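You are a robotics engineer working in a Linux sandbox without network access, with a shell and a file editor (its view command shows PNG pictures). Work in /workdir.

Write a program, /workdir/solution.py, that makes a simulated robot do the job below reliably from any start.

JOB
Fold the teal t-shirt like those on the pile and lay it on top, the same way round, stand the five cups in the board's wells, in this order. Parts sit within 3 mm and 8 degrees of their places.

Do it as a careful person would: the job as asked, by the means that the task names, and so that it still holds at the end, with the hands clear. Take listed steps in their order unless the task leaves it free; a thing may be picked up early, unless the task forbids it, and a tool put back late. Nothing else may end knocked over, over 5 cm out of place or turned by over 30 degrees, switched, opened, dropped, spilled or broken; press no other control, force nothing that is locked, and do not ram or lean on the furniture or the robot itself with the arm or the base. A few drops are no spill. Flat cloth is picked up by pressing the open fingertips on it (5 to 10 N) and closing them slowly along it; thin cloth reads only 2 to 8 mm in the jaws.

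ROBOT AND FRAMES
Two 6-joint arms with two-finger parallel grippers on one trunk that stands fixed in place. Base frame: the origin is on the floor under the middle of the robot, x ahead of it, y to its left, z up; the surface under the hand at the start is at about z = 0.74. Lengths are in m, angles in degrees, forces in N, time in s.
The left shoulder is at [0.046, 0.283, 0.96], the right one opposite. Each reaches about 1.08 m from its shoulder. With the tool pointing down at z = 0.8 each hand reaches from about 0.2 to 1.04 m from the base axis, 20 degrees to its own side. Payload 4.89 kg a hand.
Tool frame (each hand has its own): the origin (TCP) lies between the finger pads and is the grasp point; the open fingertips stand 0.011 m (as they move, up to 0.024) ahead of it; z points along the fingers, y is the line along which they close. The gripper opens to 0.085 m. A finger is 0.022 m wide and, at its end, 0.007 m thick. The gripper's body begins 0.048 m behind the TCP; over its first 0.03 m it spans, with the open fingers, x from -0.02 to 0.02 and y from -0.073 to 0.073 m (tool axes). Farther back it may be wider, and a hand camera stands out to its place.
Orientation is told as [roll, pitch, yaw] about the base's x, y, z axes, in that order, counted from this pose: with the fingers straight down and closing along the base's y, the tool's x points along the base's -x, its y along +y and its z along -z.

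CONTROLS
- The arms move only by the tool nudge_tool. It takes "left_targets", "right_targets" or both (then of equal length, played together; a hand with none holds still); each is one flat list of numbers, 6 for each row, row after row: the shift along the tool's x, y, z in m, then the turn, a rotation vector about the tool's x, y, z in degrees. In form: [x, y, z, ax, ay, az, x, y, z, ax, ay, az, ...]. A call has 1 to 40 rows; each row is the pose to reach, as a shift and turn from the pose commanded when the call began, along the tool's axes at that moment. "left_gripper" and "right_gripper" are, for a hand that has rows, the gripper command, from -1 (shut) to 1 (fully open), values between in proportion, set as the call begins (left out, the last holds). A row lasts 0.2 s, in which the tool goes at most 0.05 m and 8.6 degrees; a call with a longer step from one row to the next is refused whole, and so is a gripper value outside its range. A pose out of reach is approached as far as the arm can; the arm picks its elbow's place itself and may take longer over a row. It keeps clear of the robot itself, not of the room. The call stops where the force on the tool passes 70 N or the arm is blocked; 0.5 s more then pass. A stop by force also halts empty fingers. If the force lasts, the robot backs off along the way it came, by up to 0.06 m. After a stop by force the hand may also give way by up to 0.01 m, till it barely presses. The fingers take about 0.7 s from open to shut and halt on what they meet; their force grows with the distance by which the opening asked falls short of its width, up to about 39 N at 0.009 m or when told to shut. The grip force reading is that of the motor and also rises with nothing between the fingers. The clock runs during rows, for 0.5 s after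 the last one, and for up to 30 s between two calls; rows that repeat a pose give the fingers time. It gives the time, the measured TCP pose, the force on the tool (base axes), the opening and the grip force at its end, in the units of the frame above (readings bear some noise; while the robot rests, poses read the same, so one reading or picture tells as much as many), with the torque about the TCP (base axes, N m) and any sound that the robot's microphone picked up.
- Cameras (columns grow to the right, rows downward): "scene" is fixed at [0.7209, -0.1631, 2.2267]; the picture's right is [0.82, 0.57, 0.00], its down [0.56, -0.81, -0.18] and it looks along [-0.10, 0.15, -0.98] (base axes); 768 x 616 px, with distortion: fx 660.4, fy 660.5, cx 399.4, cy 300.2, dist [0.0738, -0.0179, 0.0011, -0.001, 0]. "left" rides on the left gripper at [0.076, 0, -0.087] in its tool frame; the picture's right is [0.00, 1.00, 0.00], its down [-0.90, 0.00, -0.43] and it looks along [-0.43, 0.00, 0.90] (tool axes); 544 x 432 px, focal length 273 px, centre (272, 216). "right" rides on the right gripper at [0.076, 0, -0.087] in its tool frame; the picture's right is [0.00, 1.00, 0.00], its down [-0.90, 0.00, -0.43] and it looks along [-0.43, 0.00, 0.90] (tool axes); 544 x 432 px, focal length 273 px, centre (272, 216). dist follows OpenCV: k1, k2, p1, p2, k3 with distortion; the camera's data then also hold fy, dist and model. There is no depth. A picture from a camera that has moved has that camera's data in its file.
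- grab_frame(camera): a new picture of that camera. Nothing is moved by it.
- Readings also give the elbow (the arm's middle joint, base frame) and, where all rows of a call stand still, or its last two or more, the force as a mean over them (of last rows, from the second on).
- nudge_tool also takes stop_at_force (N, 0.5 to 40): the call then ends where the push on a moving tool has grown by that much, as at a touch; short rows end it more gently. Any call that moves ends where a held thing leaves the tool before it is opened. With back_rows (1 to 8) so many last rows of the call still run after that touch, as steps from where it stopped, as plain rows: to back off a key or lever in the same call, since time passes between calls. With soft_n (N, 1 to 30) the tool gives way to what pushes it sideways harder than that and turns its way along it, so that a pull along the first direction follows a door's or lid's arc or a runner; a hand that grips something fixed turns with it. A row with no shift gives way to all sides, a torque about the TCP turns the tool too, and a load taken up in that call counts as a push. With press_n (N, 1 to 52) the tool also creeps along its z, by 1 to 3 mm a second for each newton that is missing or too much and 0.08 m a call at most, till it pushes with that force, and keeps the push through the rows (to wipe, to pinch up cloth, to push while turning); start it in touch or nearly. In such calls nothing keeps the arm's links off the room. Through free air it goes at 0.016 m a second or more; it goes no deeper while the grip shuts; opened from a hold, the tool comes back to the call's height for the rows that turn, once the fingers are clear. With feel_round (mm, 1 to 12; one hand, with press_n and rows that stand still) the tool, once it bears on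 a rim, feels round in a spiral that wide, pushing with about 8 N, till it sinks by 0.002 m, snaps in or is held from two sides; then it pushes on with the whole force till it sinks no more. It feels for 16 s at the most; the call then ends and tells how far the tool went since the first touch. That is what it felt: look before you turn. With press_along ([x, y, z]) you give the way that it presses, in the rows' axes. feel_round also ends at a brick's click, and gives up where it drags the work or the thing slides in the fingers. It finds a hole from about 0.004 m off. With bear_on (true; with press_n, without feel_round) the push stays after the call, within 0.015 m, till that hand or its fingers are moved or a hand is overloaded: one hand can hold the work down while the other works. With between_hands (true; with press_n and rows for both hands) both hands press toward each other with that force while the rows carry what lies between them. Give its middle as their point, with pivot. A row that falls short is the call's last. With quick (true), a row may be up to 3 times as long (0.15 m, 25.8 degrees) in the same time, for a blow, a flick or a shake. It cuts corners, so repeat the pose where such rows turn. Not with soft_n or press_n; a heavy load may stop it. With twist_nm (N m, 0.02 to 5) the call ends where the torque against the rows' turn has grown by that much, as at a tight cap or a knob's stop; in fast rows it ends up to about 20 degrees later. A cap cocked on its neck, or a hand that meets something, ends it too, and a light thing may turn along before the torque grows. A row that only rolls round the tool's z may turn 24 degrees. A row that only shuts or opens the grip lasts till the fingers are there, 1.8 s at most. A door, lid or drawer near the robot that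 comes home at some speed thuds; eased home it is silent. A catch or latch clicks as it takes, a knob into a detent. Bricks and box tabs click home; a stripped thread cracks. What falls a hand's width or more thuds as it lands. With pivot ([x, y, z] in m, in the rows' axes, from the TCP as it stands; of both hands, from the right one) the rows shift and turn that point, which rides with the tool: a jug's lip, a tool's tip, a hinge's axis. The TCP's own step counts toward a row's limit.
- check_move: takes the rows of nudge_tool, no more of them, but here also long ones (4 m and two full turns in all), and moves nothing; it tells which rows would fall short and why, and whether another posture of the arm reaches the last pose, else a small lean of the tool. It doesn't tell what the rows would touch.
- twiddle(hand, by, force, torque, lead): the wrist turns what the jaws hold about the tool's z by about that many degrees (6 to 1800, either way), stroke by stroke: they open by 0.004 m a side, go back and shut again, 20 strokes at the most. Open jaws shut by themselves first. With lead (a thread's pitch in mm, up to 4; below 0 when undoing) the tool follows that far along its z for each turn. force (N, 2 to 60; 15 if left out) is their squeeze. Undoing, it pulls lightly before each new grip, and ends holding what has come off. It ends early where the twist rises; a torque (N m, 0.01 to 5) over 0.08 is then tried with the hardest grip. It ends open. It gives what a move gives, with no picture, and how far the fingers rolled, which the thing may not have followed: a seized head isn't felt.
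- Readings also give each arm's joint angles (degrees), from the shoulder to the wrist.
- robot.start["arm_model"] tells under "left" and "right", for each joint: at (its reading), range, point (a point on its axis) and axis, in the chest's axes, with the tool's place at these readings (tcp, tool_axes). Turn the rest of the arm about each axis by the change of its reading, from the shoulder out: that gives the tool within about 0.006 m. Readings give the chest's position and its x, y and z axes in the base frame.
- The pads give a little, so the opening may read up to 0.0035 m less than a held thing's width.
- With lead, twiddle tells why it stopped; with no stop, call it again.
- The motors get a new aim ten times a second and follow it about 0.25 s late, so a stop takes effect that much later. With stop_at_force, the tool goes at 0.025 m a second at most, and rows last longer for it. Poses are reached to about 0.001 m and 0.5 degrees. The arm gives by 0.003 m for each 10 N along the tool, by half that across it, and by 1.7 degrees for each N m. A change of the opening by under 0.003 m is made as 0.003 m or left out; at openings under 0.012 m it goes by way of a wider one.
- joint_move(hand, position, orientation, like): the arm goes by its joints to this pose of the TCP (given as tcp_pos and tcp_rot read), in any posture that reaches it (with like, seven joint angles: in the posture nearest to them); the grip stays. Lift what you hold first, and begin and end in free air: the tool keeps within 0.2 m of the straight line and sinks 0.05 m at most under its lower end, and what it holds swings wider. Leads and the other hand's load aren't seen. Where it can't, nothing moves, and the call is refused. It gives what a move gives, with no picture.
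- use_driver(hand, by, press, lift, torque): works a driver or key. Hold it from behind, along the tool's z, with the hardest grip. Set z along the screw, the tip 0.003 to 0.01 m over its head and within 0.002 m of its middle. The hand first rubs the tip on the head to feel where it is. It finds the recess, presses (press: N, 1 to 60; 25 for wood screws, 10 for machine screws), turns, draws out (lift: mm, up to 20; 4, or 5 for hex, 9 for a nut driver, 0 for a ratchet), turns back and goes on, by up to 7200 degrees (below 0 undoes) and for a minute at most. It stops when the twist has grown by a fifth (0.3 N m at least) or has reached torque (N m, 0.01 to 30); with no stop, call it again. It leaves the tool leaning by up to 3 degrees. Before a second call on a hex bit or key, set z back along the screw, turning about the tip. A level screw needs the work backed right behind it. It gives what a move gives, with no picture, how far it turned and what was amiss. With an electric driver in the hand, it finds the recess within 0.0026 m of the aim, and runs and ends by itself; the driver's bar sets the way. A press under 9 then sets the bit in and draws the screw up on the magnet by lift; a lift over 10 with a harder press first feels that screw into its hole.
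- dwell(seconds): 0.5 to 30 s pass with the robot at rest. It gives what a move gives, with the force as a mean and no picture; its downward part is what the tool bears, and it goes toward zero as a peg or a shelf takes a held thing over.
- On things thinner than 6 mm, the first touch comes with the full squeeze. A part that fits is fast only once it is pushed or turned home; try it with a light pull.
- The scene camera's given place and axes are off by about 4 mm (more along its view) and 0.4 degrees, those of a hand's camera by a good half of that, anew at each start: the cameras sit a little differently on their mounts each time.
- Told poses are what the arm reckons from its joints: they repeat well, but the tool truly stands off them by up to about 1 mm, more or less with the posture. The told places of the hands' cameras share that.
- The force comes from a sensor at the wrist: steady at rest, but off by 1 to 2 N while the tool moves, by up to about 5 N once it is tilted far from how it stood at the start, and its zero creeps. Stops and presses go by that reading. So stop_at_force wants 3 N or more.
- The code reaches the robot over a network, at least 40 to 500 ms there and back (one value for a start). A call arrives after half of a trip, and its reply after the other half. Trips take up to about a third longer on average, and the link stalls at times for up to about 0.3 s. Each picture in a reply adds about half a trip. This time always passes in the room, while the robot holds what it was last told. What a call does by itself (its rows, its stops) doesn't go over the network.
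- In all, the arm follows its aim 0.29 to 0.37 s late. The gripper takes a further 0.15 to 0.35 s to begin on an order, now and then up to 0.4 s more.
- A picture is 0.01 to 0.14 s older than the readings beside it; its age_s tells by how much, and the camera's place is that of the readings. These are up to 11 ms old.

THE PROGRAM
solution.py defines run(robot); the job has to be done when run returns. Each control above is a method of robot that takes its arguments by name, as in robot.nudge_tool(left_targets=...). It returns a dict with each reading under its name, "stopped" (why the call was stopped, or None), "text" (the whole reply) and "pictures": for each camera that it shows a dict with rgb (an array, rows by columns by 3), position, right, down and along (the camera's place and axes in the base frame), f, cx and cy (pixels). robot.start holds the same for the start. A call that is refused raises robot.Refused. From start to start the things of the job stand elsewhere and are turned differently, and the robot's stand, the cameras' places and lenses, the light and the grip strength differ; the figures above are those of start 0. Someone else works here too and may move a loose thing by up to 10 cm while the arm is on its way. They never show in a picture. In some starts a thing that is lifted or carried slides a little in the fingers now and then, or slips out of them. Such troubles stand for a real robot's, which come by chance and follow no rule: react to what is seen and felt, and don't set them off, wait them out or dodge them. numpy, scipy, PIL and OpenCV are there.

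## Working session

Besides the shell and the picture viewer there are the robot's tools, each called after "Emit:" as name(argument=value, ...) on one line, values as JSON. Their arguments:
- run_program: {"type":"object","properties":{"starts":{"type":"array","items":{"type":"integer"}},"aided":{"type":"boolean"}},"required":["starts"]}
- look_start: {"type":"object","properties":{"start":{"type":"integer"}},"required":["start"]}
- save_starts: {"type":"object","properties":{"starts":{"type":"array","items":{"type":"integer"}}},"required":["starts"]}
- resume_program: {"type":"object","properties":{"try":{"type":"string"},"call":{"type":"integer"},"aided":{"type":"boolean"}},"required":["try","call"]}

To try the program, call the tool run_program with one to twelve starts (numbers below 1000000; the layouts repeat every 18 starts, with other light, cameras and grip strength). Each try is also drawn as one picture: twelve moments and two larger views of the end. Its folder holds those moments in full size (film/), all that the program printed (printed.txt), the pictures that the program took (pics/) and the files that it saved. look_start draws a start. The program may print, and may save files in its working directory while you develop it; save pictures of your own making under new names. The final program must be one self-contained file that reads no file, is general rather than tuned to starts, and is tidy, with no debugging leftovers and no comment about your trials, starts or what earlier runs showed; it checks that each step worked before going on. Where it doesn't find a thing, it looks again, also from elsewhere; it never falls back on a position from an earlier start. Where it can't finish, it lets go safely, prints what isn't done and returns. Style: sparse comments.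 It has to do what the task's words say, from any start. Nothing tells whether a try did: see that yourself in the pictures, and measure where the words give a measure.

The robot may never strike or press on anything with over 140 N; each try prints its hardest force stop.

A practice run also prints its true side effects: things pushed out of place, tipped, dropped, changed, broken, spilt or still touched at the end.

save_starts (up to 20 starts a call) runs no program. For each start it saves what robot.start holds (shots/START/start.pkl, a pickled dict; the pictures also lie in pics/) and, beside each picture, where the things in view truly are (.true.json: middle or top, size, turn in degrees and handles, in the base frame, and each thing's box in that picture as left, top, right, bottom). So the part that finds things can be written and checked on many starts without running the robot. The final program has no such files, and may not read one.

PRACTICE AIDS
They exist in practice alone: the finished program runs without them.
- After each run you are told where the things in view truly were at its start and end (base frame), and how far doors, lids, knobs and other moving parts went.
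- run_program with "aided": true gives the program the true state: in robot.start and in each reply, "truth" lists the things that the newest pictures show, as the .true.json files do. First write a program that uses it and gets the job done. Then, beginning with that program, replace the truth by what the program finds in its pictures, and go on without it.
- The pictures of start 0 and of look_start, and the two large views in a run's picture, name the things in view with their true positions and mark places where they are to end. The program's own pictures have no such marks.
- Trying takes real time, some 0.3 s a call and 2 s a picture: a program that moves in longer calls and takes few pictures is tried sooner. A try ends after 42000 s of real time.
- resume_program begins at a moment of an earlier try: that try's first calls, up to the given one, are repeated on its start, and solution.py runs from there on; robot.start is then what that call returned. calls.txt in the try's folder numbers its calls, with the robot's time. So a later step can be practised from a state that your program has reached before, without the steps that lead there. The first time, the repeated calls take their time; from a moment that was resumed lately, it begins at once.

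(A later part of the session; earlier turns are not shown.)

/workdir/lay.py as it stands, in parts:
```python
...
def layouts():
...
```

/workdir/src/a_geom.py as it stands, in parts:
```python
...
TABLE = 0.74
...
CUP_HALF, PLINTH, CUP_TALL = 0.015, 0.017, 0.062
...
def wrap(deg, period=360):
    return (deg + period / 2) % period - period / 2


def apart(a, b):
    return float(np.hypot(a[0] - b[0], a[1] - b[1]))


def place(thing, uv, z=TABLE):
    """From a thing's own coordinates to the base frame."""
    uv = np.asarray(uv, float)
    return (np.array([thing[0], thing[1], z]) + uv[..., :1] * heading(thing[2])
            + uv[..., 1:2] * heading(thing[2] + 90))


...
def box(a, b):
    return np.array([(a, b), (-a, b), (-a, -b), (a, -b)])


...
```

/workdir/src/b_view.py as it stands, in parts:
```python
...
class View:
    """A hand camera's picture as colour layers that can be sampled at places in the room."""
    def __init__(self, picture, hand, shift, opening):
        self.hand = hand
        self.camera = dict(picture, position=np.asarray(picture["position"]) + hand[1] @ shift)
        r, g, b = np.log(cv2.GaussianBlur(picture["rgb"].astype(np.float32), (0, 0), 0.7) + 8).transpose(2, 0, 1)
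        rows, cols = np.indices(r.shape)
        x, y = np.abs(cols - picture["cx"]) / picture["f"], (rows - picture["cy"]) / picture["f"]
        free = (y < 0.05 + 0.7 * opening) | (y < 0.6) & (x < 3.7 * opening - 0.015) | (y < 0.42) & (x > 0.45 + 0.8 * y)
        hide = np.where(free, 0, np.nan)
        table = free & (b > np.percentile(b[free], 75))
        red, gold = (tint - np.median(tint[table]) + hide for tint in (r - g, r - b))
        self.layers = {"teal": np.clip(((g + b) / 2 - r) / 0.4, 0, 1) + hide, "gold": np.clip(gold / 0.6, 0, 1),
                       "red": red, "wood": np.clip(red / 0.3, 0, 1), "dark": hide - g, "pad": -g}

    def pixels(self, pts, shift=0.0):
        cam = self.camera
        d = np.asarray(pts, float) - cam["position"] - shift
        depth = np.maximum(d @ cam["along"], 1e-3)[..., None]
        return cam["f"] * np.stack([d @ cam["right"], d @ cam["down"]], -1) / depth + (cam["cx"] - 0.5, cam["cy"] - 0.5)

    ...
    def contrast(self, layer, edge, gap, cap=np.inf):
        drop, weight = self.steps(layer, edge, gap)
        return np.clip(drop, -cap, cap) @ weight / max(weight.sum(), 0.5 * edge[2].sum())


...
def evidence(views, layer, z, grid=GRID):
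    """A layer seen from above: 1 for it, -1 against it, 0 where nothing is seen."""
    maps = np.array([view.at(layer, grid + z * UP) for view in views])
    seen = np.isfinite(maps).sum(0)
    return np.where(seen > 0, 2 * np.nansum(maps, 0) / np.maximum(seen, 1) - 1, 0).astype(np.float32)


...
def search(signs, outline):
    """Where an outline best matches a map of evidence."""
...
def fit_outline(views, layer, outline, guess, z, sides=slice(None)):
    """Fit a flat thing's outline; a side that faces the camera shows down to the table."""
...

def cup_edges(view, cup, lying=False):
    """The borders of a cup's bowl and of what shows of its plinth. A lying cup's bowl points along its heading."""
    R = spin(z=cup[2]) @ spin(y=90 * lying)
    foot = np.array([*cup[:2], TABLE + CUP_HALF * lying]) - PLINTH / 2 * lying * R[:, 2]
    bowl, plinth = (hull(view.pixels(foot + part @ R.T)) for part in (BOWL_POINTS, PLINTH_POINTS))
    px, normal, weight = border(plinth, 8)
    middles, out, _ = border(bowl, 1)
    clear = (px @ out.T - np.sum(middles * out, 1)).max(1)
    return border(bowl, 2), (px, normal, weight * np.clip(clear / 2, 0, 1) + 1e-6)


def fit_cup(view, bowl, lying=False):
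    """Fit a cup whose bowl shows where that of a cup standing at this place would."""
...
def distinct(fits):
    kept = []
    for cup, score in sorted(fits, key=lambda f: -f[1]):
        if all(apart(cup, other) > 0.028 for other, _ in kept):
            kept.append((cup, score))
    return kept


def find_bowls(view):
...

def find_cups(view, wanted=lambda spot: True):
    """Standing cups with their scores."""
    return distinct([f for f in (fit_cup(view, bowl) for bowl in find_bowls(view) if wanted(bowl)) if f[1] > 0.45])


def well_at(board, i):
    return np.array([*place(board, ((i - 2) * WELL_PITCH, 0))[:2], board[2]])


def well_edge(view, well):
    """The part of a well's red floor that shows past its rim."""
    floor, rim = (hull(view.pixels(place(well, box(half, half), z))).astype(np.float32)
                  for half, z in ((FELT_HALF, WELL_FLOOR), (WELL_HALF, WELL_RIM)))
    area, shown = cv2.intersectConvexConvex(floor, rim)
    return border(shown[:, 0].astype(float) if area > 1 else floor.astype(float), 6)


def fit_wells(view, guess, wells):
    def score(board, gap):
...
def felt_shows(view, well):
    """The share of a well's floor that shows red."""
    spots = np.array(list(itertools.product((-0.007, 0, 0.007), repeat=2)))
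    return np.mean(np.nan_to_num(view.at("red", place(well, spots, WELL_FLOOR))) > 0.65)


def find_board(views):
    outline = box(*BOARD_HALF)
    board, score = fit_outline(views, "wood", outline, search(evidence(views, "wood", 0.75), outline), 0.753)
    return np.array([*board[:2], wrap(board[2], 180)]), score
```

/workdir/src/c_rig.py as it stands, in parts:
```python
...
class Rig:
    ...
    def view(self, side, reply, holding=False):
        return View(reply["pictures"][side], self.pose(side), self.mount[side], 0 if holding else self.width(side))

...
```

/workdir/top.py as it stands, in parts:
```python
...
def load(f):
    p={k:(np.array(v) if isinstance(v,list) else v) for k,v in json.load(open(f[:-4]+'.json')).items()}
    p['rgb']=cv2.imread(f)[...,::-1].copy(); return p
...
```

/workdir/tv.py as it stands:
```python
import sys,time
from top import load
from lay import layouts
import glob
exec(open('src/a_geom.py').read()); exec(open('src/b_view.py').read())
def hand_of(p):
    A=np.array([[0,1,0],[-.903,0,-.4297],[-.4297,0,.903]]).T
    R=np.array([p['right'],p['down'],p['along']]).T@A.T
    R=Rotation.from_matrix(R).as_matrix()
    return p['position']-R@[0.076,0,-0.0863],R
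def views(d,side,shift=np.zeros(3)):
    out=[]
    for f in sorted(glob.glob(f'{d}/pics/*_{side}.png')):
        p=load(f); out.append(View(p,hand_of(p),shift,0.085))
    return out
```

View /workdir/v/a.jpg

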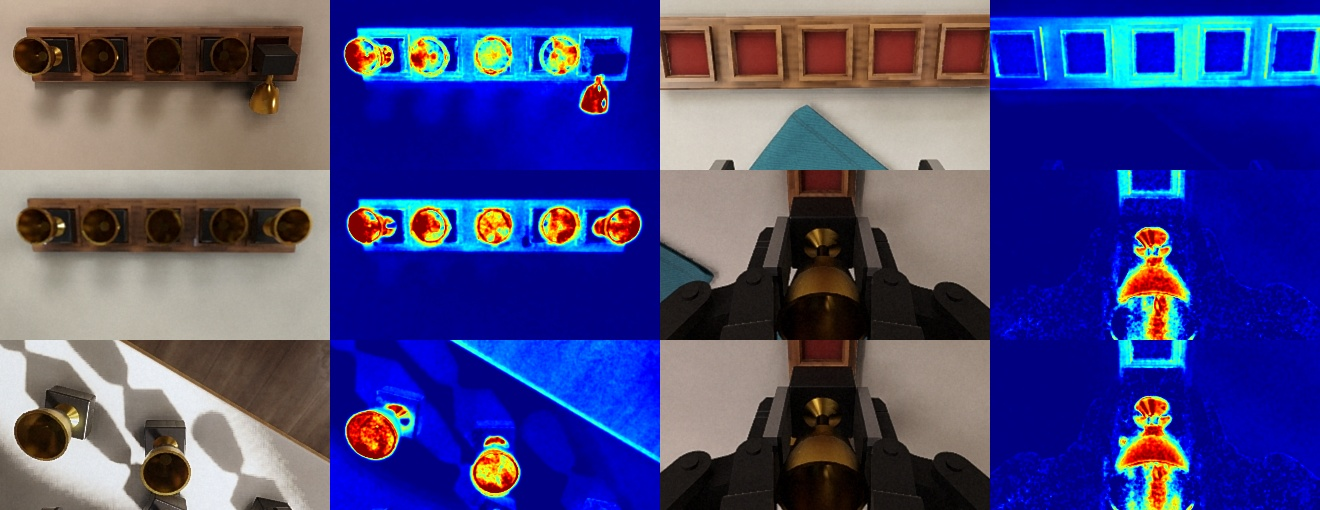

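```bash
cd /workdir && python3 - <<'E'
s=open('src/b_view.py').read()
a=s.index('        table = free &'); b=s.index('    def pixels(')
s=s[:a]+'''        table = free & (b > np.percentile(b[free], 75))
        red, yellow = (tint - np.median(tint[table]) for tint in (r - g, g - b))
        self.gold = np.clip(2 * yellow - 0.4, 0, 1)
        layers = {"teal": np.clip(((g + b) / 2 - r) / 0.4, 0, 1), "gold": self.gold, "red": red,
                  "wood": np.clip(red / 0.3, 0, 1), "dark": -g}
        self.layers = {name: np.where(free, layer, np.nan) for name, layer in layers.items()} | {"pad": -g}

'''+s[b:]
s=s.replace("        hide = np.where(free, 0, np.nan)\n","").replace("(y < 0.05 + 0.7 * opening)","(y < 0.04 + 0.8 * opening)")
s=s.replace("def cup_edges(view, cup, lying=False):","def cup_edges(view, cup, lying=False, z=TABLE):").replace("TABLE + CUP_HALF * lying])","z + CUP_HALF * lying])")
a=s.index('def find_cups('); b=s.index('def well_at(')
s=s[:a]+'''def find_cups(view, wanted=lambda spot: True):
    """(cup, score, whether it lies) for each cup in sight."""
    found = []
    for bowl in filter(wanted, find_bowls(view)):
        fits = [(*fit_cup(view, bowl), False)]
        if fits[0][1] < 0.75:
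            fits.append((*fit_cup(view, bowl, True), True))
        found.append(max(fits, key=lambda f: f[1]))
    return distinct([f for f in found if f[1] > 0.45])


def foot_row(view):
    """The picture row where the golden foot of a held cup begins."""
    row, col = int(view.camera["cy"]) + 30, int(view.camera["cx"])
    return int(np.argmax(view.gold[row:, col - 6:col + 6].mean(1) > 0.6))


'''+s[b:]
s=s.replace('''    for cup, score in sorted(fits, key=lambda f: -f[1]):
        if all(apart(cup, other) > 0.028 for other, _ in kept):
            kept.append((cup, score))
''','''    for found in sorted(fits, key=lambda f: -f[1]):
        if all(apart(found[0], other[0]) > 0.028 for other in kept):
            kept.append(found)
''')
a=s.index('def find_board(')
s=s[:a]+'''def bowl_shows(view, well):
    """How well a bowl shows just where that of a cup standing in the well would."""
    return view.contrast("gold", cup_edges(view, well, z=WELL_FLOOR)[0], 3)


def find_board(views):
    outline = box(*BOARD_HALF)
    board, score = fit_outline(views, "wood", outline, search(evidence(views, "wood", 0.75), outline), 0.753)
    board[2] = wrap(board[2], 180)
    slid = [np.array([*place(board, (u, 0))[:2], board[2]]) for u in np.arange(-0.02, 0.021, 0.002)]
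    wells = [[well_at(b, i) for i in range(5)] for b in slid]
    marks = [sum(max(v.contrast("red", well_edge(v, w), 3, 0.5), bowl_shows(v, w)) for w in row for v in views)
             for row in wells]
    return slid[np.argmax(marks)], score
'''
open('src/b_view.py','w').write(s)
E
cat > t9.py <<'E'
from tv import *
import pickle
S=pickle.load(open('v/shifts.pkl','rb')); Ls=layouts()
ec=[]
for k,l in Ls.items():
    R_=views(l['dir'],'right',S[k,'right']); v=R_[4]; tcp,R=v.hand
    c,y=min(l['cups'],key=lambda c:apart(c[0],tcp))
    f=find_cups(v,lambda s:apart(s,c)<.03)[0]; d=R.T@np.array([*(f[0][:2]-c[:2]),0])*1000
    ec.append([-d[0],d[1],wrap(f[0][2]-y,90),f[1]])
    cups=distinct(sum([find_cups(v) for v in R_[1:3]],[]))
    err=[min(apart(f[0],t) for f in cups)*1000 for t,y in l['cups']]
    if len(cups)!=5 or max(err)>5 or any(f[2] for f in cups) or cups[-1][1]<.6: print(k,[(round(f[1],2),f[2]) for f in cups],np.round(err).astype(int))
print(np.mean(ec,0).round(2),np.std(ec,0).round(2),np.min(ec,0).round(2))
for f in ['runs/019_start36/pics/057_left.png',sorted(glob.glob('runs/019_start37/pics/*_left.png'))[-1],'runs/018_start5/pics/184_left.png']+[sorted(glob.glob(f'runs/019_start{n}/pics/*_left.png'))[-1] for n in (38,40,42,43,44)]:
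    p=load(f); v=View(p,hand_of(p),np.zeros(3),.085); b,s=find_board([v])
    print(f[5:],b.round(3),round(s,2),[(round(float(felt_shows(v,well_at(b,i))),1),round(float(bowl_shows(v,well_at(b,i))),2)) for i in range(5)])
    if '37' in f or '40' in f: print([(c.round(3),round(s,2),l) for c,s,l in find_cups(v)])
E
python3 t9.py
```

```text
0 [(np.float64(0.85), False), (np.float64(0.77), False), (np.float64(0.71), False), (np.float64(0.69), False), (np.float64(0.53), False)] [3 4 2 4 3]
1 [(np.float64(0.69), False), (np.float64(0.62), False), (np.float64(0.52), False), (np.float64(0.47), False), (np.float64(0.46), False)] [2 2 3 3 5]
2 [(np.float64(0.85), False), (np.float64(0.74), False), (np.float64(0.7), False), (np.float64(0.59), False), (np.float64(0.5), False)] [1 1 2 1 3]
3 [(np.float64(0.82), False), (np.float64(0.75), False), (np.float64(0.53), False), (np.float64(0.52), False)] [ 4 56  2  4  3]Traceback (most recent call last):
  File "/workdir/t9.py", line 8, in <module>
    f=find_cups(v,lambda s:apart(s,c)<.03)[0]; d=R.T@np.array([*(f[0][:2]-c[:2]),0])*1000
      ~~~~~~~~~~~~~~~~~~~~~~~~~~~~~~~~~~~~^^^
IndexError: list index out of range
```

```bash
cd /workdir; ls; cat mks.sh; wc -l src/*.py dev/*.py; cat src/a_geom.py
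```

```text
__pycache__
dev
lay.py
mk.sh
mks.sh
mont.py
pics
runs
shots
solution.py
src
start0
t1.py
t2.py
t3.py
t4.py
t5.py
t6.py
t7.py
t8.py
t9.py
top.py
tv.py
v
#!/bin/bash
cd /workdir; cat src/[a-f]_*.py "$@" > solution.py; python3 -m py_compile solution.py && echo built
   83 src/a_geom.py
  255 src/b_view.py
  153 src/c_rig.py
   79 src/d_scene.py
  176 src/e_cups.py
   93 dev/base.py
   12 dev/cam.py
   28 dev/e1.py
   32 dev/e10.py
   44 dev/e2.py
   40 dev/e3.py
   23 dev/e4.py
   31 dev/e5.py
   22 dev/e6.py
   20 dev/e7.py
   32 dev/e8.py
   27 dev/e9.py
   19 dev/g1.py
   23 dev/kin.py
   30 dev/s1.py
   17 dev/t_cups.py
   17 dev/x.py
   22 dev/x2.py
 1278 total
"""Folds the t-shirt, lays it on the pile, then stands the five cups in the board's wells."""
import itertools

import cv2
import numpy as np
from scipy.ndimage import map_coordinates
from scipy.optimize import minimize
from scipy.spatial.transform import Rotation

TABLE = 0.74
UP = np.array([0.0, 0.0, 1.0])
DOWN = np.diag([-1.0, 1.0, -1.0])
SIDES = {"left": 1, "right": -1}


def mirrored(half):
    return np.array(half + [(u, -v) for u, v in half[::-1] if v], float)


# Flat things are (x, y, heading); their own coordinates are u along the heading and v to its left.
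SHIRT = mirrored([(0, 0), (-0.004, 0.03), (-0.018, 0.053), (0.023, 0.142), (0.092, 0.26), (0.184, 0.203),
                  (0.166, 0.1665), (0.434, 0.1665)])
FOLDED = mirrored([(0.093, 0), (0.096, 0.028), (0.106, 0.048), (0.085, 0.09), (-0.106, 0.083), (-0.113, 0.05)])
PILE_HALF, PILE_TOP = (0.115, 0.095), 0.782
CUP_HALF, PLINTH, CUP_TALL = 0.015, 0.017, 0.062
PLINTH_POINTS = np.array(list(itertools.product((-0.0147, 0.0147), (-0.0147, 0.0147), (0, PLINTH))))
BOWL_POINTS = np.array([(r * np.cos(a), r * np.sin(a), z) for a in np.radians(range(0, 360, 24))
                        for z, r in ((0.033, 0.005), (0.04, 0.0105), (0.049, 0.0135), (0.063, 0.015))])
BOARD_HALF, WELL_PITCH = (0.138, 0.027), 0.052
WELL_HALF, FELT_HALF, WELL_FLOOR, WELL_RIM = 0.0162, 0.0151, 0.754, 0.76


class Trouble(Exception):
    pass


def spin(x=0.0, y=0.0, z=0.0):
    return Rotation.from_rotvec([x, y, z], degrees=True).as_matrix()


def turn_of(R):
    return Rotation.from_matrix(R).as_rotvec(degrees=True)


def unit(v):
    return np.asarray(v, float) / np.linalg.norm(v)


def heading(deg):
    return np.array([np.cos(np.radians(deg)), np.sin(np.radians(deg)), 0.0])


def bearing(v):
    return np.degrees(np.arctan2(v[1], v[0]))


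def wrap(deg, period=360):
    return (deg + period / 2) % period - period / 2


def apart(a, b):
    return float(np.hypot(a[0] - b[0], a[1] - b[1]))


def place(thing, uv, z=TABLE):
    """From a thing's own coordinates to the base frame."""
    uv = np.asarray(uv, float)
    return (np.array([thing[0], thing[1], z]) + uv[..., :1] * heading(thing[2])
            + uv[..., 1:2] * heading(thing[2] + 90))


def local(thing, pts):
    d = np.asarray(pts, float)[..., :2] - np.asarray(thing[:2])
    return np.stack([d @ heading(thing[2])[:2], d @ heading(thing[2] + 90)[:2]], -1)


def box(a, b):
    return np.array([(a, b), (-a, b), (-a, -b), (a, -b)])


def outside(thing, half, pts):
    """How far points lie outside a thing's rectangle."""
    return np.linalg.norm(np.maximum(np.abs(local(thing, pts)) - half, 0), axis=-1)
```

```bash
cd /workdir; cat src/b_view.py
```

```text
# Seeing

class View:
    """A hand camera's picture as colour layers that can be sampled at places in the room."""

    def __init__(self, picture, hand, shift, opening):
        self.hand = hand
        self.camera = dict(picture, position=np.asarray(picture["position"]) + hand[1] @ shift)
        r, g, b = np.log(cv2.GaussianBlur(picture["rgb"].astype(np.float32), (0, 0), 0.7) + 8).transpose(2, 0, 1)
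        rows, cols = np.indices(r.shape)
        x, y = np.abs(cols - picture["cx"]) / picture["f"], (rows - picture["cy"]) / picture["f"]
        free = (y < 0.04 + 0.8 * opening) | (y < 0.6) & (x < 3.7 * opening - 0.015) | (y < 0.42) & (x > 0.45 + 0.8 * y)
        table = free & (b > np.percentile(b[free], 75))
        red, yellow = (tint - np.median(tint[table]) for tint in (r - g, g - b))
        self.gold = np.clip(2 * yellow - 0.4, 0, 1)
        layers = {"teal": np.clip(((g + b) / 2 - r) / 0.4, 0, 1), "gold": self.gold, "red": red,
                  "wood": np.clip(red / 0.3, 0, 1), "dark": -g}
        self.layers = {name: np.where(free, layer, np.nan) for name, layer in layers.items()} | {"pad": -g}

    def pixels(self, pts, shift=0.0):
        cam = self.camera
        d = np.asarray(pts, float) - cam["position"] - shift
        depth = np.maximum(d @ cam["along"], 1e-3)[..., None]
        return cam["f"] * np.stack([d @ cam["right"], d @ cam["down"]], -1) / depth + (cam["cx"] - 0.5, cam["cy"] - 0.5)

    def sample(self, layer, px):
        return map_coordinates(self.layers[layer], [px[..., 1], px[..., 0]], order=1, cval=np.nan)

    def at(self, layer, pts):
        return self.sample(layer, self.pixels(pts))

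    def steps(self, layer, edge, gap):
        """The layer's drop from inside to outside along an edge, and each sample's weight."""
        px, normal, weight = edge
        drop = self.sample(layer, px - gap * normal) - self.sample(layer, px + gap * normal)
        return np.nan_to_num(drop), weight * np.isfinite(drop)

    def contrast(self, layer, edge, gap, cap=np.inf):
        drop, weight = self.steps(layer, edge, gap)
        return np.clip(drop, -cap, cap) @ weight / max(weight.sum(), 0.5 * edge[2].sum())


def hull(px):
    return cv2.convexHull(px.reshape(-1, 2).astype(np.float32))[:, 0].astype(float)


def border(polygon, count=8, sides=slice(None)):
    """Sample points, outward normals and weights along the sides of a polygon."""
    step = np.roll(polygon, -1, 0) - polygon
    sense = np.sign(np.sum(polygon[:, 0] * step[:, 1] - polygon[:, 1] * step[:, 0]))
    polygon, step = polygon[sides], step[sides]
    length = np.linalg.norm(step, axis=1) + 1e-9
    px = polygon[:, None] + step[:, None] * ((np.arange(count) + 0.5) / count)[:, None]
    normal = sense * step[:, ::-1] * [1, -1] / length[:, None]
    return px.reshape(-1, 2), normal.repeat(count, 0), length.repeat(count)


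def joined(edges):
    return tuple(np.concatenate(part) for part in zip(*edges))


def fit(score, guess, scale, gaps):
    """Maximise score(parameters, gap) from coarse gaps to fine."""
    x, scale = np.array(guess, float), np.array(scale, float)
    for gap in gaps:
        simplex = np.vstack([np.zeros(len(x)), np.eye(len(x))]) * gap
        best = minimize(lambda d: -score(x + d * scale, gap), simplex[0], method="Nelder-Mead",
                        options=dict(initial_simplex=simplex, xatol=0.03 * gap, fatol=1e-3, maxfev=150))
        x = x + best.x * scale
    return x, -best.fun


def mount_shift(views, width):
    """The camera's offset on its mount, from where the finger pads show."""
    pad = np.array([(0.011, 0.001, -0.035), (0.011, 0.001, 0), (0.011, 0, 0), (-0.011, 0, 0),
                    (-0.011, 0, -0.023)]) + [0, width / 2, 0.0098]

    def score(shift, gap):
        total = 0
        for view in views:
            tcp, R = view.hand
            edges = [border(view.pixels(tcp + pad * [1, m, 1] @ R.T, R @ shift), 10, [0, 2, 3]) for m in (1, -1)]
            total += view.contrast("pad", joined(edges), gap, 0.6)
        return total / len(views)

    grid = itertools.product(*[np.arange(-0.008, 0.009, 0.004)] * 3)
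    return fit(score, max(map(np.array, grid), key=lambda s: score(s, 6)), [0.0005] * 3, (5, 2.5, 1))


CELL = 0.005
GRID = np.stack(np.meshgrid(np.arange(0.25, 1.35, CELL), np.arange(-0.9, 0.9, CELL), 0.0, indexing="ij"), -1)[:, :, 0]


def evidence(views, layer, z, grid=GRID):
    """A layer seen from above: 1 for it, -1 against it, 0 where nothing is seen."""
    maps = np.array([view.at(layer, grid + z * UP) for view in views])
    seen = np.isfinite(maps).sum(0)
    return np.where(seen > 0, 2 * np.nansum(maps, 0) / np.maximum(seen, 1) - 1, 0).astype(np.float32)


def painted(polygon, origin, shape):
    corners = np.round((polygon[:, 1::-1] - origin[1::-1]) / CELL).astype(np.int32)
    return cv2.fillPoly(np.zeros(shape, np.uint8), [corners], 1)


def search(signs, outline):
    """Where an outline best matches a map of evidence."""
    half = int(np.linalg.norm(outline, axis=1).max() / CELL) + 5
    found = []
    for angle in range(-180, 180, 6):
        inner = painted(place((0, 0, angle), outline), np.full(2, -half * CELL), (2 * half + 1,) * 2)
        kernel = 2.0 * inner - cv2.dilate(inner, np.ones((7, 7), np.uint8))
        match = cv2.filter2D(signs, -1, kernel / np.abs(kernel).sum(), borderType=cv2.BORDER_CONSTANT)
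        i = np.unravel_index(match.argmax(), match.shape)
        found.append((match[i], (*GRID[i][:2], angle)))
    return max(found)[1]


def fit_outline(views, layer, outline, guess, z, sides=slice(None)):
    """Fit a flat thing's outline; a side that faces the camera shows down to the table."""
    middles, normals, _ = border(place(guess, outline)[:, :2], 1)
    drops = [(np.sum((v.camera["position"][:2] - middles) * normals, 1) > 0) * (z - TABLE) for v in views]

    def score(pose, gap):
        total = seen = whole = 0
        for view, drop in zip(views, drops):
            top, foot = (border(view.pixels(place(pose, outline, h)), 10, sides) for h in (z, (z + 3 * TABLE) / 4))
            px = np.where(drop[sides].repeat(10)[:, None] > 0, foot[0], top[0])
            step, weight = view.steps(layer, (px, *top[1:]), gap)
            total, seen, whole = total + step @ weight, seen + weight.sum(), whole + top[2].sum()
        return total / max(seen, 0.7 * whole / len(views))
    return fit(score, guess, (0.002, 0.002, 0.4), (10, 5, 2.5, 1.5))


def cloth_points(views, spot, z, hidden=()):
    """Points 2 mm apart that cover the piece of cloth at the spot, leaving out the hidden polygons."""
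    span = np.arange(-0.36, 0.36, 0.002)
    grid = np.stack(np.meshgrid(spot[0] + span, spot[1] + span, 0.0, indexing="ij"), -1)[:, :, 0]
    mask = (evidence(views, "teal", z, grid) > 0.05).astype(np.uint8)
    for polygon in hidden:
        cv2.fillPoly(mask, [np.round((polygon[:, 1::-1] - grid[0, 0, 1::-1]) / 0.002).astype(np.int32)], 0)
    mask = cv2.morphologyEx(mask, cv2.MORPH_OPEN, np.ones((3, 3), np.uint8))
    pieces = [c for c in cv2.findContours(mask, cv2.RETR_EXTERNAL, cv2.CHAIN_APPROX_NONE)[0] if cv2.contourArea(c) > 3000]
    if not pieces:
        raise Trouble("the shirt is not in sight")
    piece = max(pieces, key=lambda c: cv2.pointPolygonTest(c, (len(span) / 2, len(span) / 2), True))
    return grid[cv2.drawContours(np.zeros_like(mask), [piece], 0, 1, -1) > 0]


def cup_edges(view, cup, lying=False, z=TABLE):
    """The borders of a cup's bowl and of what shows of its plinth. A lying cup's bowl points along its heading."""
    R = spin(z=cup[2]) @ spin(y=90 * lying)
    foot = np.array([*cup[:2], z + CUP_HALF * lying]) - PLINTH / 2 * lying * R[:, 2]
    bowl, plinth = (hull(view.pixels(foot + part @ R.T)) for part in (BOWL_POINTS, PLINTH_POINTS))
    px, normal, weight = border(plinth, 8)
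    middles, out, _ = border(bowl, 1)
    clear = (px @ out.T - np.sum(middles * out, 1)).max(1)
    return border(bowl, 2), (px, normal, weight * np.clip(clear / 2, 0, 1) + 1e-6)


def fit_cup(view, bowl, lying=False):
    """Fit a cup whose bowl shows where that of a cup standing at this place would."""
    def parts(cup, gap):
        edges = cup_edges(view, cup, lying)
        return view.contrast("gold", edges[0], gap), view.contrast("dark", edges[1], gap, 0.6) / 0.6

    ray = (*bowl[:2], TABLE + 0.054) - view.camera["position"]
    pixel = np.linalg.norm(ray) / view.camera["f"]
    scale = (pixel, pixel, (1500 if lying else 3500) * pixel)
    if lying:
        low = bowl[:2] - ray[:2] / ray[2] * (0.054 - CUP_HALF)
        seeds = [(*(low - 0.043 * heading(a)[:2]), a) for a in range(0, 360, 10)]
    else:
        rough = fit(lambda cup, gap: parts(cup, gap)[0], (*bowl[:2], 0), scale, (4, 2))[0]
        seeds = [(*rough[:2], a) for a in range(0, 90, 10)]
    seed = max(seeds, key=lambda cup: sum(parts(cup, 2 + lying)))
    cup = fit(lambda c, gap: sum(parts(c, gap)), seed, scale, (4, 2, 1.2)[not lying:])[0]
    return cup, np.sqrt(np.prod(np.maximum(parts(cup, 2), 0)))


def distinct(fits):
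    kept = []
    for found in sorted(fits, key=lambda f: -f[1]):
        if all(apart(found[0], other[0]) > 0.028 for other in kept):
            kept.append(found)
    return kept


def find_bowls(view):
    def ring(size):
        samples = np.array([view.at("gold", GRID + size * heading(a) + (TABLE + 0.054) * UP) for a in range(0, 360, 30)])
        return np.nan_to_num(samples, nan=0.4).mean(0, dtype=np.float32)
    match = ring(0.009) - ring(0.024)
    peaks = np.argwhere((match > 0.4) & (match == cv2.dilate(match, np.ones((5, 5), np.uint8))))
    return [GRID[tuple(i)] for i in sorted(peaks, key=lambda i: -match[tuple(i)])[:14]]


def find_cups(view, wanted=lambda spot: True):
    """(cup, score, whether it lies) for each cup in sight."""
    found = []
    for bowl in filter(wanted, find_bowls(view)):
        fits = [(*fit_cup(view, bowl), False)]
        if fits[0][1] < 0.75:
            fits.append((*fit_cup(view, bowl, True), True))
        found.append(max(fits, key=lambda f: f[1]))
    return distinct([f for f in found if f[1] > 0.45])


def foot_row(view):
    """The picture row where the golden foot of a held cup begins."""
    row, col = int(view.camera["cy"]) + 30, int(view.camera["cx"])
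    return int(np.argmax(view.gold[row:, col - 6:col + 6].mean(1) > 0.6))


def well_at(board, i):
    return np.array([*place(board, ((i - 2) * WELL_PITCH, 0))[:2], board[2]])


def well_edge(view, well):
    """The part of a well's red floor that shows past its rim."""
    floor, rim = (hull(view.pixels(place(well, box(half, half), z))).astype(np.float32)
                  for half, z in ((FELT_HALF, WELL_FLOOR), (WELL_HALF, WELL_RIM)))
    area, shown = cv2.intersectConvexConvex(floor, rim)
    return border(shown[:, 0].astype(float) if area > 1 else floor.astype(float), 6)


def fit_wells(view, guess, wells):
    def score(board, gap):
        return view.contrast("red", joined([well_edge(view, well_at(board, i)) for i in wells]), gap, 0.5)
    pixel = np.linalg.norm(view.camera["position"] - (*guess[:2], TABLE)) / view.camera["f"]
    return fit(score, guess, (pixel, pixel, 500 * pixel), (5, 2.5, 1.2))


def felt_shows(view, well):
    """The share of a well's floor that shows red."""
    spots = np.array(list(itertools.product((-0.007, 0, 0.007), repeat=2)))
    return np.mean(np.nan_to_num(view.at("red", place(well, spots, WELL_FLOOR))) > 0.65)


def bowl_shows(view, well):
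    """How well a bowl shows just where that of a cup standing in the well would."""
    return view.contrast("gold", cup_edges(view, well, z=WELL_FLOOR)[0], 3)


def find_board(views):
    outline = box(*BOARD_HALF)
    board, score = fit_outline(views, "wood", outline, search(evidence(views, "wood", 0.75), outline), 0.753)
    board[2] = wrap(board[2], 180)
    slid = [np.array([*place(board, (u, 0))[:2], board[2]]) for u in np.arange(-0.02, 0.021, 0.002)]
    wells = [[well_at(b, i) for i in range(5)] for b in slid]
    marks = [sum(max(v.contrast("red", well_edge(v, w), 3, 0.5), bowl_shows(v, w)) for w in row for v in views)
             for row in wells]
    return slid[np.argmax(marks)], score
```

```bash
cd /workdir; cat src/c_rig.py; cat src/d_scene.py
```

```text
# Moving. A pose is (TCP position, tool axes).

SHOULDER = {"left": np.array([0.06, 0.42, 0.96]), "right": np.array([0.06, -0.42, 0.96])}
LENS = np.array([0.076, 0.0, -0.087])
TIP, OPEN, CRUISE, FULL_STRETCH = 0.024, 0.085, 0.89, 0.8


def tool(yaw=0.0, lean=0.0):
    """Fingers down, leant so that they point along the yaw."""
    return spin(z=yaw) @ spin(y=-lean) @ DOWN


def at_tip(tip, R):
    """The pose that has the lowest corner of the shut fingertips at the height of tip."""
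    return tip - TIP * R[:, 2] + 0.011 * abs(R[2, 0]) * UP, R


def moved(pose, by):
    return pose[0] + by, pose[1]


def tilt_and_yaw(R):
    axis = np.cross(-UP, R[:, 2])
    sine = np.linalg.norm(axis)
    tilt = axis / max(sine, 1e-9) * np.degrees(np.arctan2(sine, -R[2, 2]))
    return np.array([tilt[0], tilt[1], bearing((spin(*tilt).T @ R @ DOWN)[:, 0])])


def blend(a, b, t):
    x, y, yaw = (1 - t) * tilt_and_yaw(a[1]) + t * tilt_and_yaw(b[1])
    return a[0] + t * (b[0] - a[0]), spin(x, y) @ tool(yaw)


def stretch(side, pose):
    """The distance from shoulder to wrist that the pose needs."""
    p, R = pose
    wrist = p - 0.242 * R[:, 2] - SHOULDER[side]
    out = heading(bearing(wrist) + SIDES[side] * np.degrees(np.arcsin(min(1, 0.134 / np.hypot(*wrist[:2])))))
    wrist = wrist - 0.1 * unit(np.cross(R[:, 2], np.cross(UP, out)))
    return np.hypot(wrist @ out, wrist[2])


def reaches(side, poses):
    return all(stretch(side, pose) <= FULL_STRETCH for pose in poses)


def raised(side, pose, z=CRUISE):
    pose = moved(pose, max(0, z - pose[0][2]) * UP)
    while stretch(side, pose) > FULL_STRETCH + 0.005:
        pose = moved(pose, 0.005 * heading(bearing(SHOULDER[side] - pose[0])))
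    return pose


def lookout(side, spot, distance, yaw=0.0):
    """The steepest reachable pose that shows the spot clear of the fingers."""
    for tilt in range(0, 60, 3):
        R = tool(yaw, tilt - 11)
        pose = np.array([*spot[:2], TABLE]) - distance * tool(yaw, tilt)[:, 2] - R @ LENS, R
        if stretch(side, pose) < FULL_STRETCH - 0.02:
            break
    return raised(side, pose)


def room(poses, width, cup):
    """The least gap between a standing cup and the hand, taken as a set of balls."""
    finger = [(width / 2 + 0.002, 0.014, 0.01), (width / 2 + 0.004, -0.005, 0.012),
              (width / 2 + 0.014, -0.03, 0.016), (0.048 + 0.1 * width, -0.062, 0.018)]
    balls = np.array([(0, m * y, z, r) for y, z, r in finger for m in (1, -1)]
                     + [(0, 0, -0.08, 0.036), (0, 0, -0.13, 0.045), (0.076, 0, -0.097, 0.032),
                        (0, 0, -0.19, 0.05), (0, 0, -0.245, 0.062)])
    centres = np.array([p + balls[:, :3] @ R.T for p, R in poses])
    beside = np.maximum(np.linalg.norm(centres[..., :2] - cup[:2], axis=-1) - 0.017, 0)
    above = np.maximum(centres[..., 2] - TABLE - CUP_TALL, 0)
    return (np.hypot(beside, above) - balls[:, 3]).min()


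class Rig:
    def __init__(self, robot):
        self.robot, self.last = robot, robot.start
        self.aim = {side: self.pose(side) for side in SIDES}
        self.mount = {side: np.zeros(3) for side in SIDES}

    def pose(self, side):
        R = Rotation.from_euler("xyz", self.last[side + "_tcp_rot"], degrees=True).as_matrix()
        return np.array(self.last[side + "_tcp_pos"], float), R @ DOWN

    def width(self, side):
        return self.last[side + "_gripper_width"]

    def look(self, side, holding=False):
        return self.view(side, self.robot.grab_frame(camera=side), holding)

    def view(self, side, reply, holding=False):
        return View(reply["pictures"][side], self.pose(side), self.mount[side], 0 if holding else self.width(side))

    def send(self, rows, grip, settled, options):
        args = dict(options)
        for side, poses in rows.items():
            p0, R0 = self.aim[side]
            args[side + "_targets"] = [float(x) for p, R in poses for x in (*(R0.T @ (p - p0)), *turn_of(R0.T @ R))]
            if grip is not None:
                args[side + "_gripper"] = float(np.clip(2 * grip / OPEN - 1, -1, 1))
        self.last = self.robot.nudge_tool(**args)
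        for side, poses in rows.items():
            astray = np.linalg.norm(self.pose(side)[0] - poses[-1][0]) > 0.008
            unsure = settled or astray or self.last["stopped"] or "press_n" in options
            self.aim[side] = self.pose(side) if unsure else poses[-1]
        return self.last["stopped"]

    def follow(self, paths, grip=None, step=0.045, turn=8.0, hold=0, **options):
        """Run the hands through equally long lists of poses; tells why they stopped early, if they did."""
        rows, now = {side: [] for side in paths}, {side: self.aim[side] for side in paths}
        for goals in zip(*paths.values()):
            count = 1
            for side, goal in zip(paths, goals):
                x, y, yaw = tilt_and_yaw(goal[1]) - tilt_and_yaw(now[side][1])
                count = max(count, np.linalg.norm(goal[0] - now[side][0]) / step, (np.hypot(x, y) + abs(yaw)) / turn)
            for side, goal in zip(paths, goals):
                rows[side] += [blend(now[side], goal, t) for t in np.linspace(0, 1, int(np.ceil(count)) + 1)[1:]]
                now[side] = goal
        rows = {side: poses + poses[-1:] * hold for side, poses in rows.items()}
        total = max(map(len, rows.values()))
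        for i in range(0, total, 40):
            part = {side: poses[i:i + 40] for side, poses in rows.items()}
            stopped = self.send(part, grip if i == 0 else None, hold and i + 40 >= total, options)
            if stopped:
                return stopped
        return None

    def go(self, goals, **options):
        return self.follow({side: [pose] for side, pose in goals.items()}, **options)

    def shift(self, sides, by, **options):
        return self.go({side: moved(self.aim[side], by) for side in sides}, **options)

    def grip(self, sides, width):
        self.shift(sides, np.zeros(3), grip=width, hold=1)

    def travel(self, goals, grip=None, gently=False):
        """Go up, across and down, clear of all that stands on the table."""
        if any(self.aim[side][0][2] < CRUISE - 0.01 for side in goals):
            self.go({side: raised(side, self.aim[side]) for side in goals})
        over = {side: raised(side, pose) for side, pose in goals.items()}
        pace = {} if gently else dict(step=0.11, turn=22.0, quick=True)
        stopped = self.go(over, grip=grip, hold=1, **pace)
        if not stopped and any(np.linalg.norm(over[side][0] - goals[side][0]) > 0.001 for side in goals):
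            stopped = self.go(goals, hold=1)
        return stopped

    def park(self, *sides):
        self.travel({side: (SHOULDER[side] + (0.42, 0.1 * SIDES[side], 0.04), tool()) for side in sides}, OPEN)


# The table as it is known

LOOKOUTS = [{"left": ((0.72, 0.42), 0.45, 0), "right": ((0.6, -0.36), 0.48, 0)},
            {"left": ((0.76, 0.1), 0.55, -25), "right": ((0.84, -0.3), 0.42, 0)},
            {"left": ((0.58, 0.4), 0.55, 10), "right": ((0.6, -0.1), 0.45, 25)},
            {"left": ((0.9, 0.4), 0.5, 0), "right": ((0.7, -0.5), 0.45, -20)}]


def posts(thing, half):
    """A rectangular thing as a fence of cup-sized posts."""
    return list(border(place(thing, box(half[0] - 0.017, half[1] - 0.017))[:, :2], 10)[0])


class Scene:
    def __init__(self, rig):
        self.rig = rig
        self.shirt = self.pile = self.board = None
        self.cups = []
        self.bounds = None

    def tour(self):
        """Yield the views that have been gathered, after each pair of lookouts."""
        views = []
        for stop in LOOKOUTS:
            self.rig.travel({side: lookout(side, *stop[side]) for side in SIDES}, OPEN)
            views += [self.rig.look(side) for side in SIDES]
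            if len(views) > 2:
                yield views

    def calibrate(self):
        rig = self.rig
        first = {side: rig.view(side, rig.robot.start) for side in SIDES}
        rig.travel({side: lookout(side, *LOOKOUTS[0][side]) for side in SIDES}, OPEN)
        for side in SIDES:
            shift, score = mount_shift([first[side], rig.look(side)], rig.width(side))
            if score > 0.3:
                rig.mount[side] = shift

    def survey(self):
        self.calibrate()
        for views in self.tour():
            cloth = evidence(views, "teal", TABLE)
            self.shirt, shirt_score = fit_outline(views, "teal", SHIRT, search(cloth, SHIRT), TABLE + 0.002)
            cloth = evidence(views, "teal", PILE_TOP)
            cloth[painted(place(self.shirt, SHIRT), GRID[0, 0], cloth.shape) > 0] = -1
            self.pile, pile_score = fit_outline(views[1::2], "teal", FOLDED, search(cloth, FOLDED), PILE_TOP - 0.004)
            self.board, board_score = find_board(views[::2])
            self.cups = self.loose_cups(views[1::2])[:5]
            if min(shirt_score, pile_score, board_score) > 0.3 and len(self.cups) == 5:
                break
        if min(shirt_score, pile_score) < 0.25:
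            raise Trouble("the flat shirt or its pile is not in sight")
        if board_score < 0.3:
            self.board = None
        known = np.array([*place(self.shirt, SHIRT)[:, :2], *posts(self.pile, PILE_HALF), *(c[:2] for c in self.cups)])
        self.bounds = known.min(0), known.max(0)

    def loose_cups(self, views):
        fits = distinct([found for view in views for found in find_cups(view)])
        return [cup for cup, _ in fits if outside(self.pile, PILE_HALF, cup) > 0.005
                and (self.board is None or outside(self.board, BOARD_HALF, cup) > 0.005)]

    def obstacles(self, but=None):
        cups = [cup for cup in self.cups if but is None or apart(cup, but) > 0.028]
        return cups + posts(self.pile, PILE_HALF) + ([] if self.board is None else posts(self.board, BOARD_HALF))

    def free_spot(self, wish, cup, allowed=lambda spot: True):
        """The nearest place to the wish, among the things seen, that leaves room for a hand around a cup."""
        low, high = self.bounds
        spots = np.array(list(itertools.product(*(np.arange(a + 0.01, b, 0.015) for a, b in zip(low, high)))))
        others = np.array([other[:2] for other in self.obstacles(cup)])
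        gaps = np.linalg.norm(spots[:, None] - others, axis=2).min(1)
        spots = spots[(gaps > 0.075) & (outside(self.pile, PILE_HALF, spots) > 0)]
        for spot in sorted(spots, key=lambda s: apart(s, wish)):
            if reaches("right", [at_tip(np.array([*spot, CRUISE]), tool())]) and allowed(spot):
                return spot
        raise Trouble("there is no free place for a cup")
```

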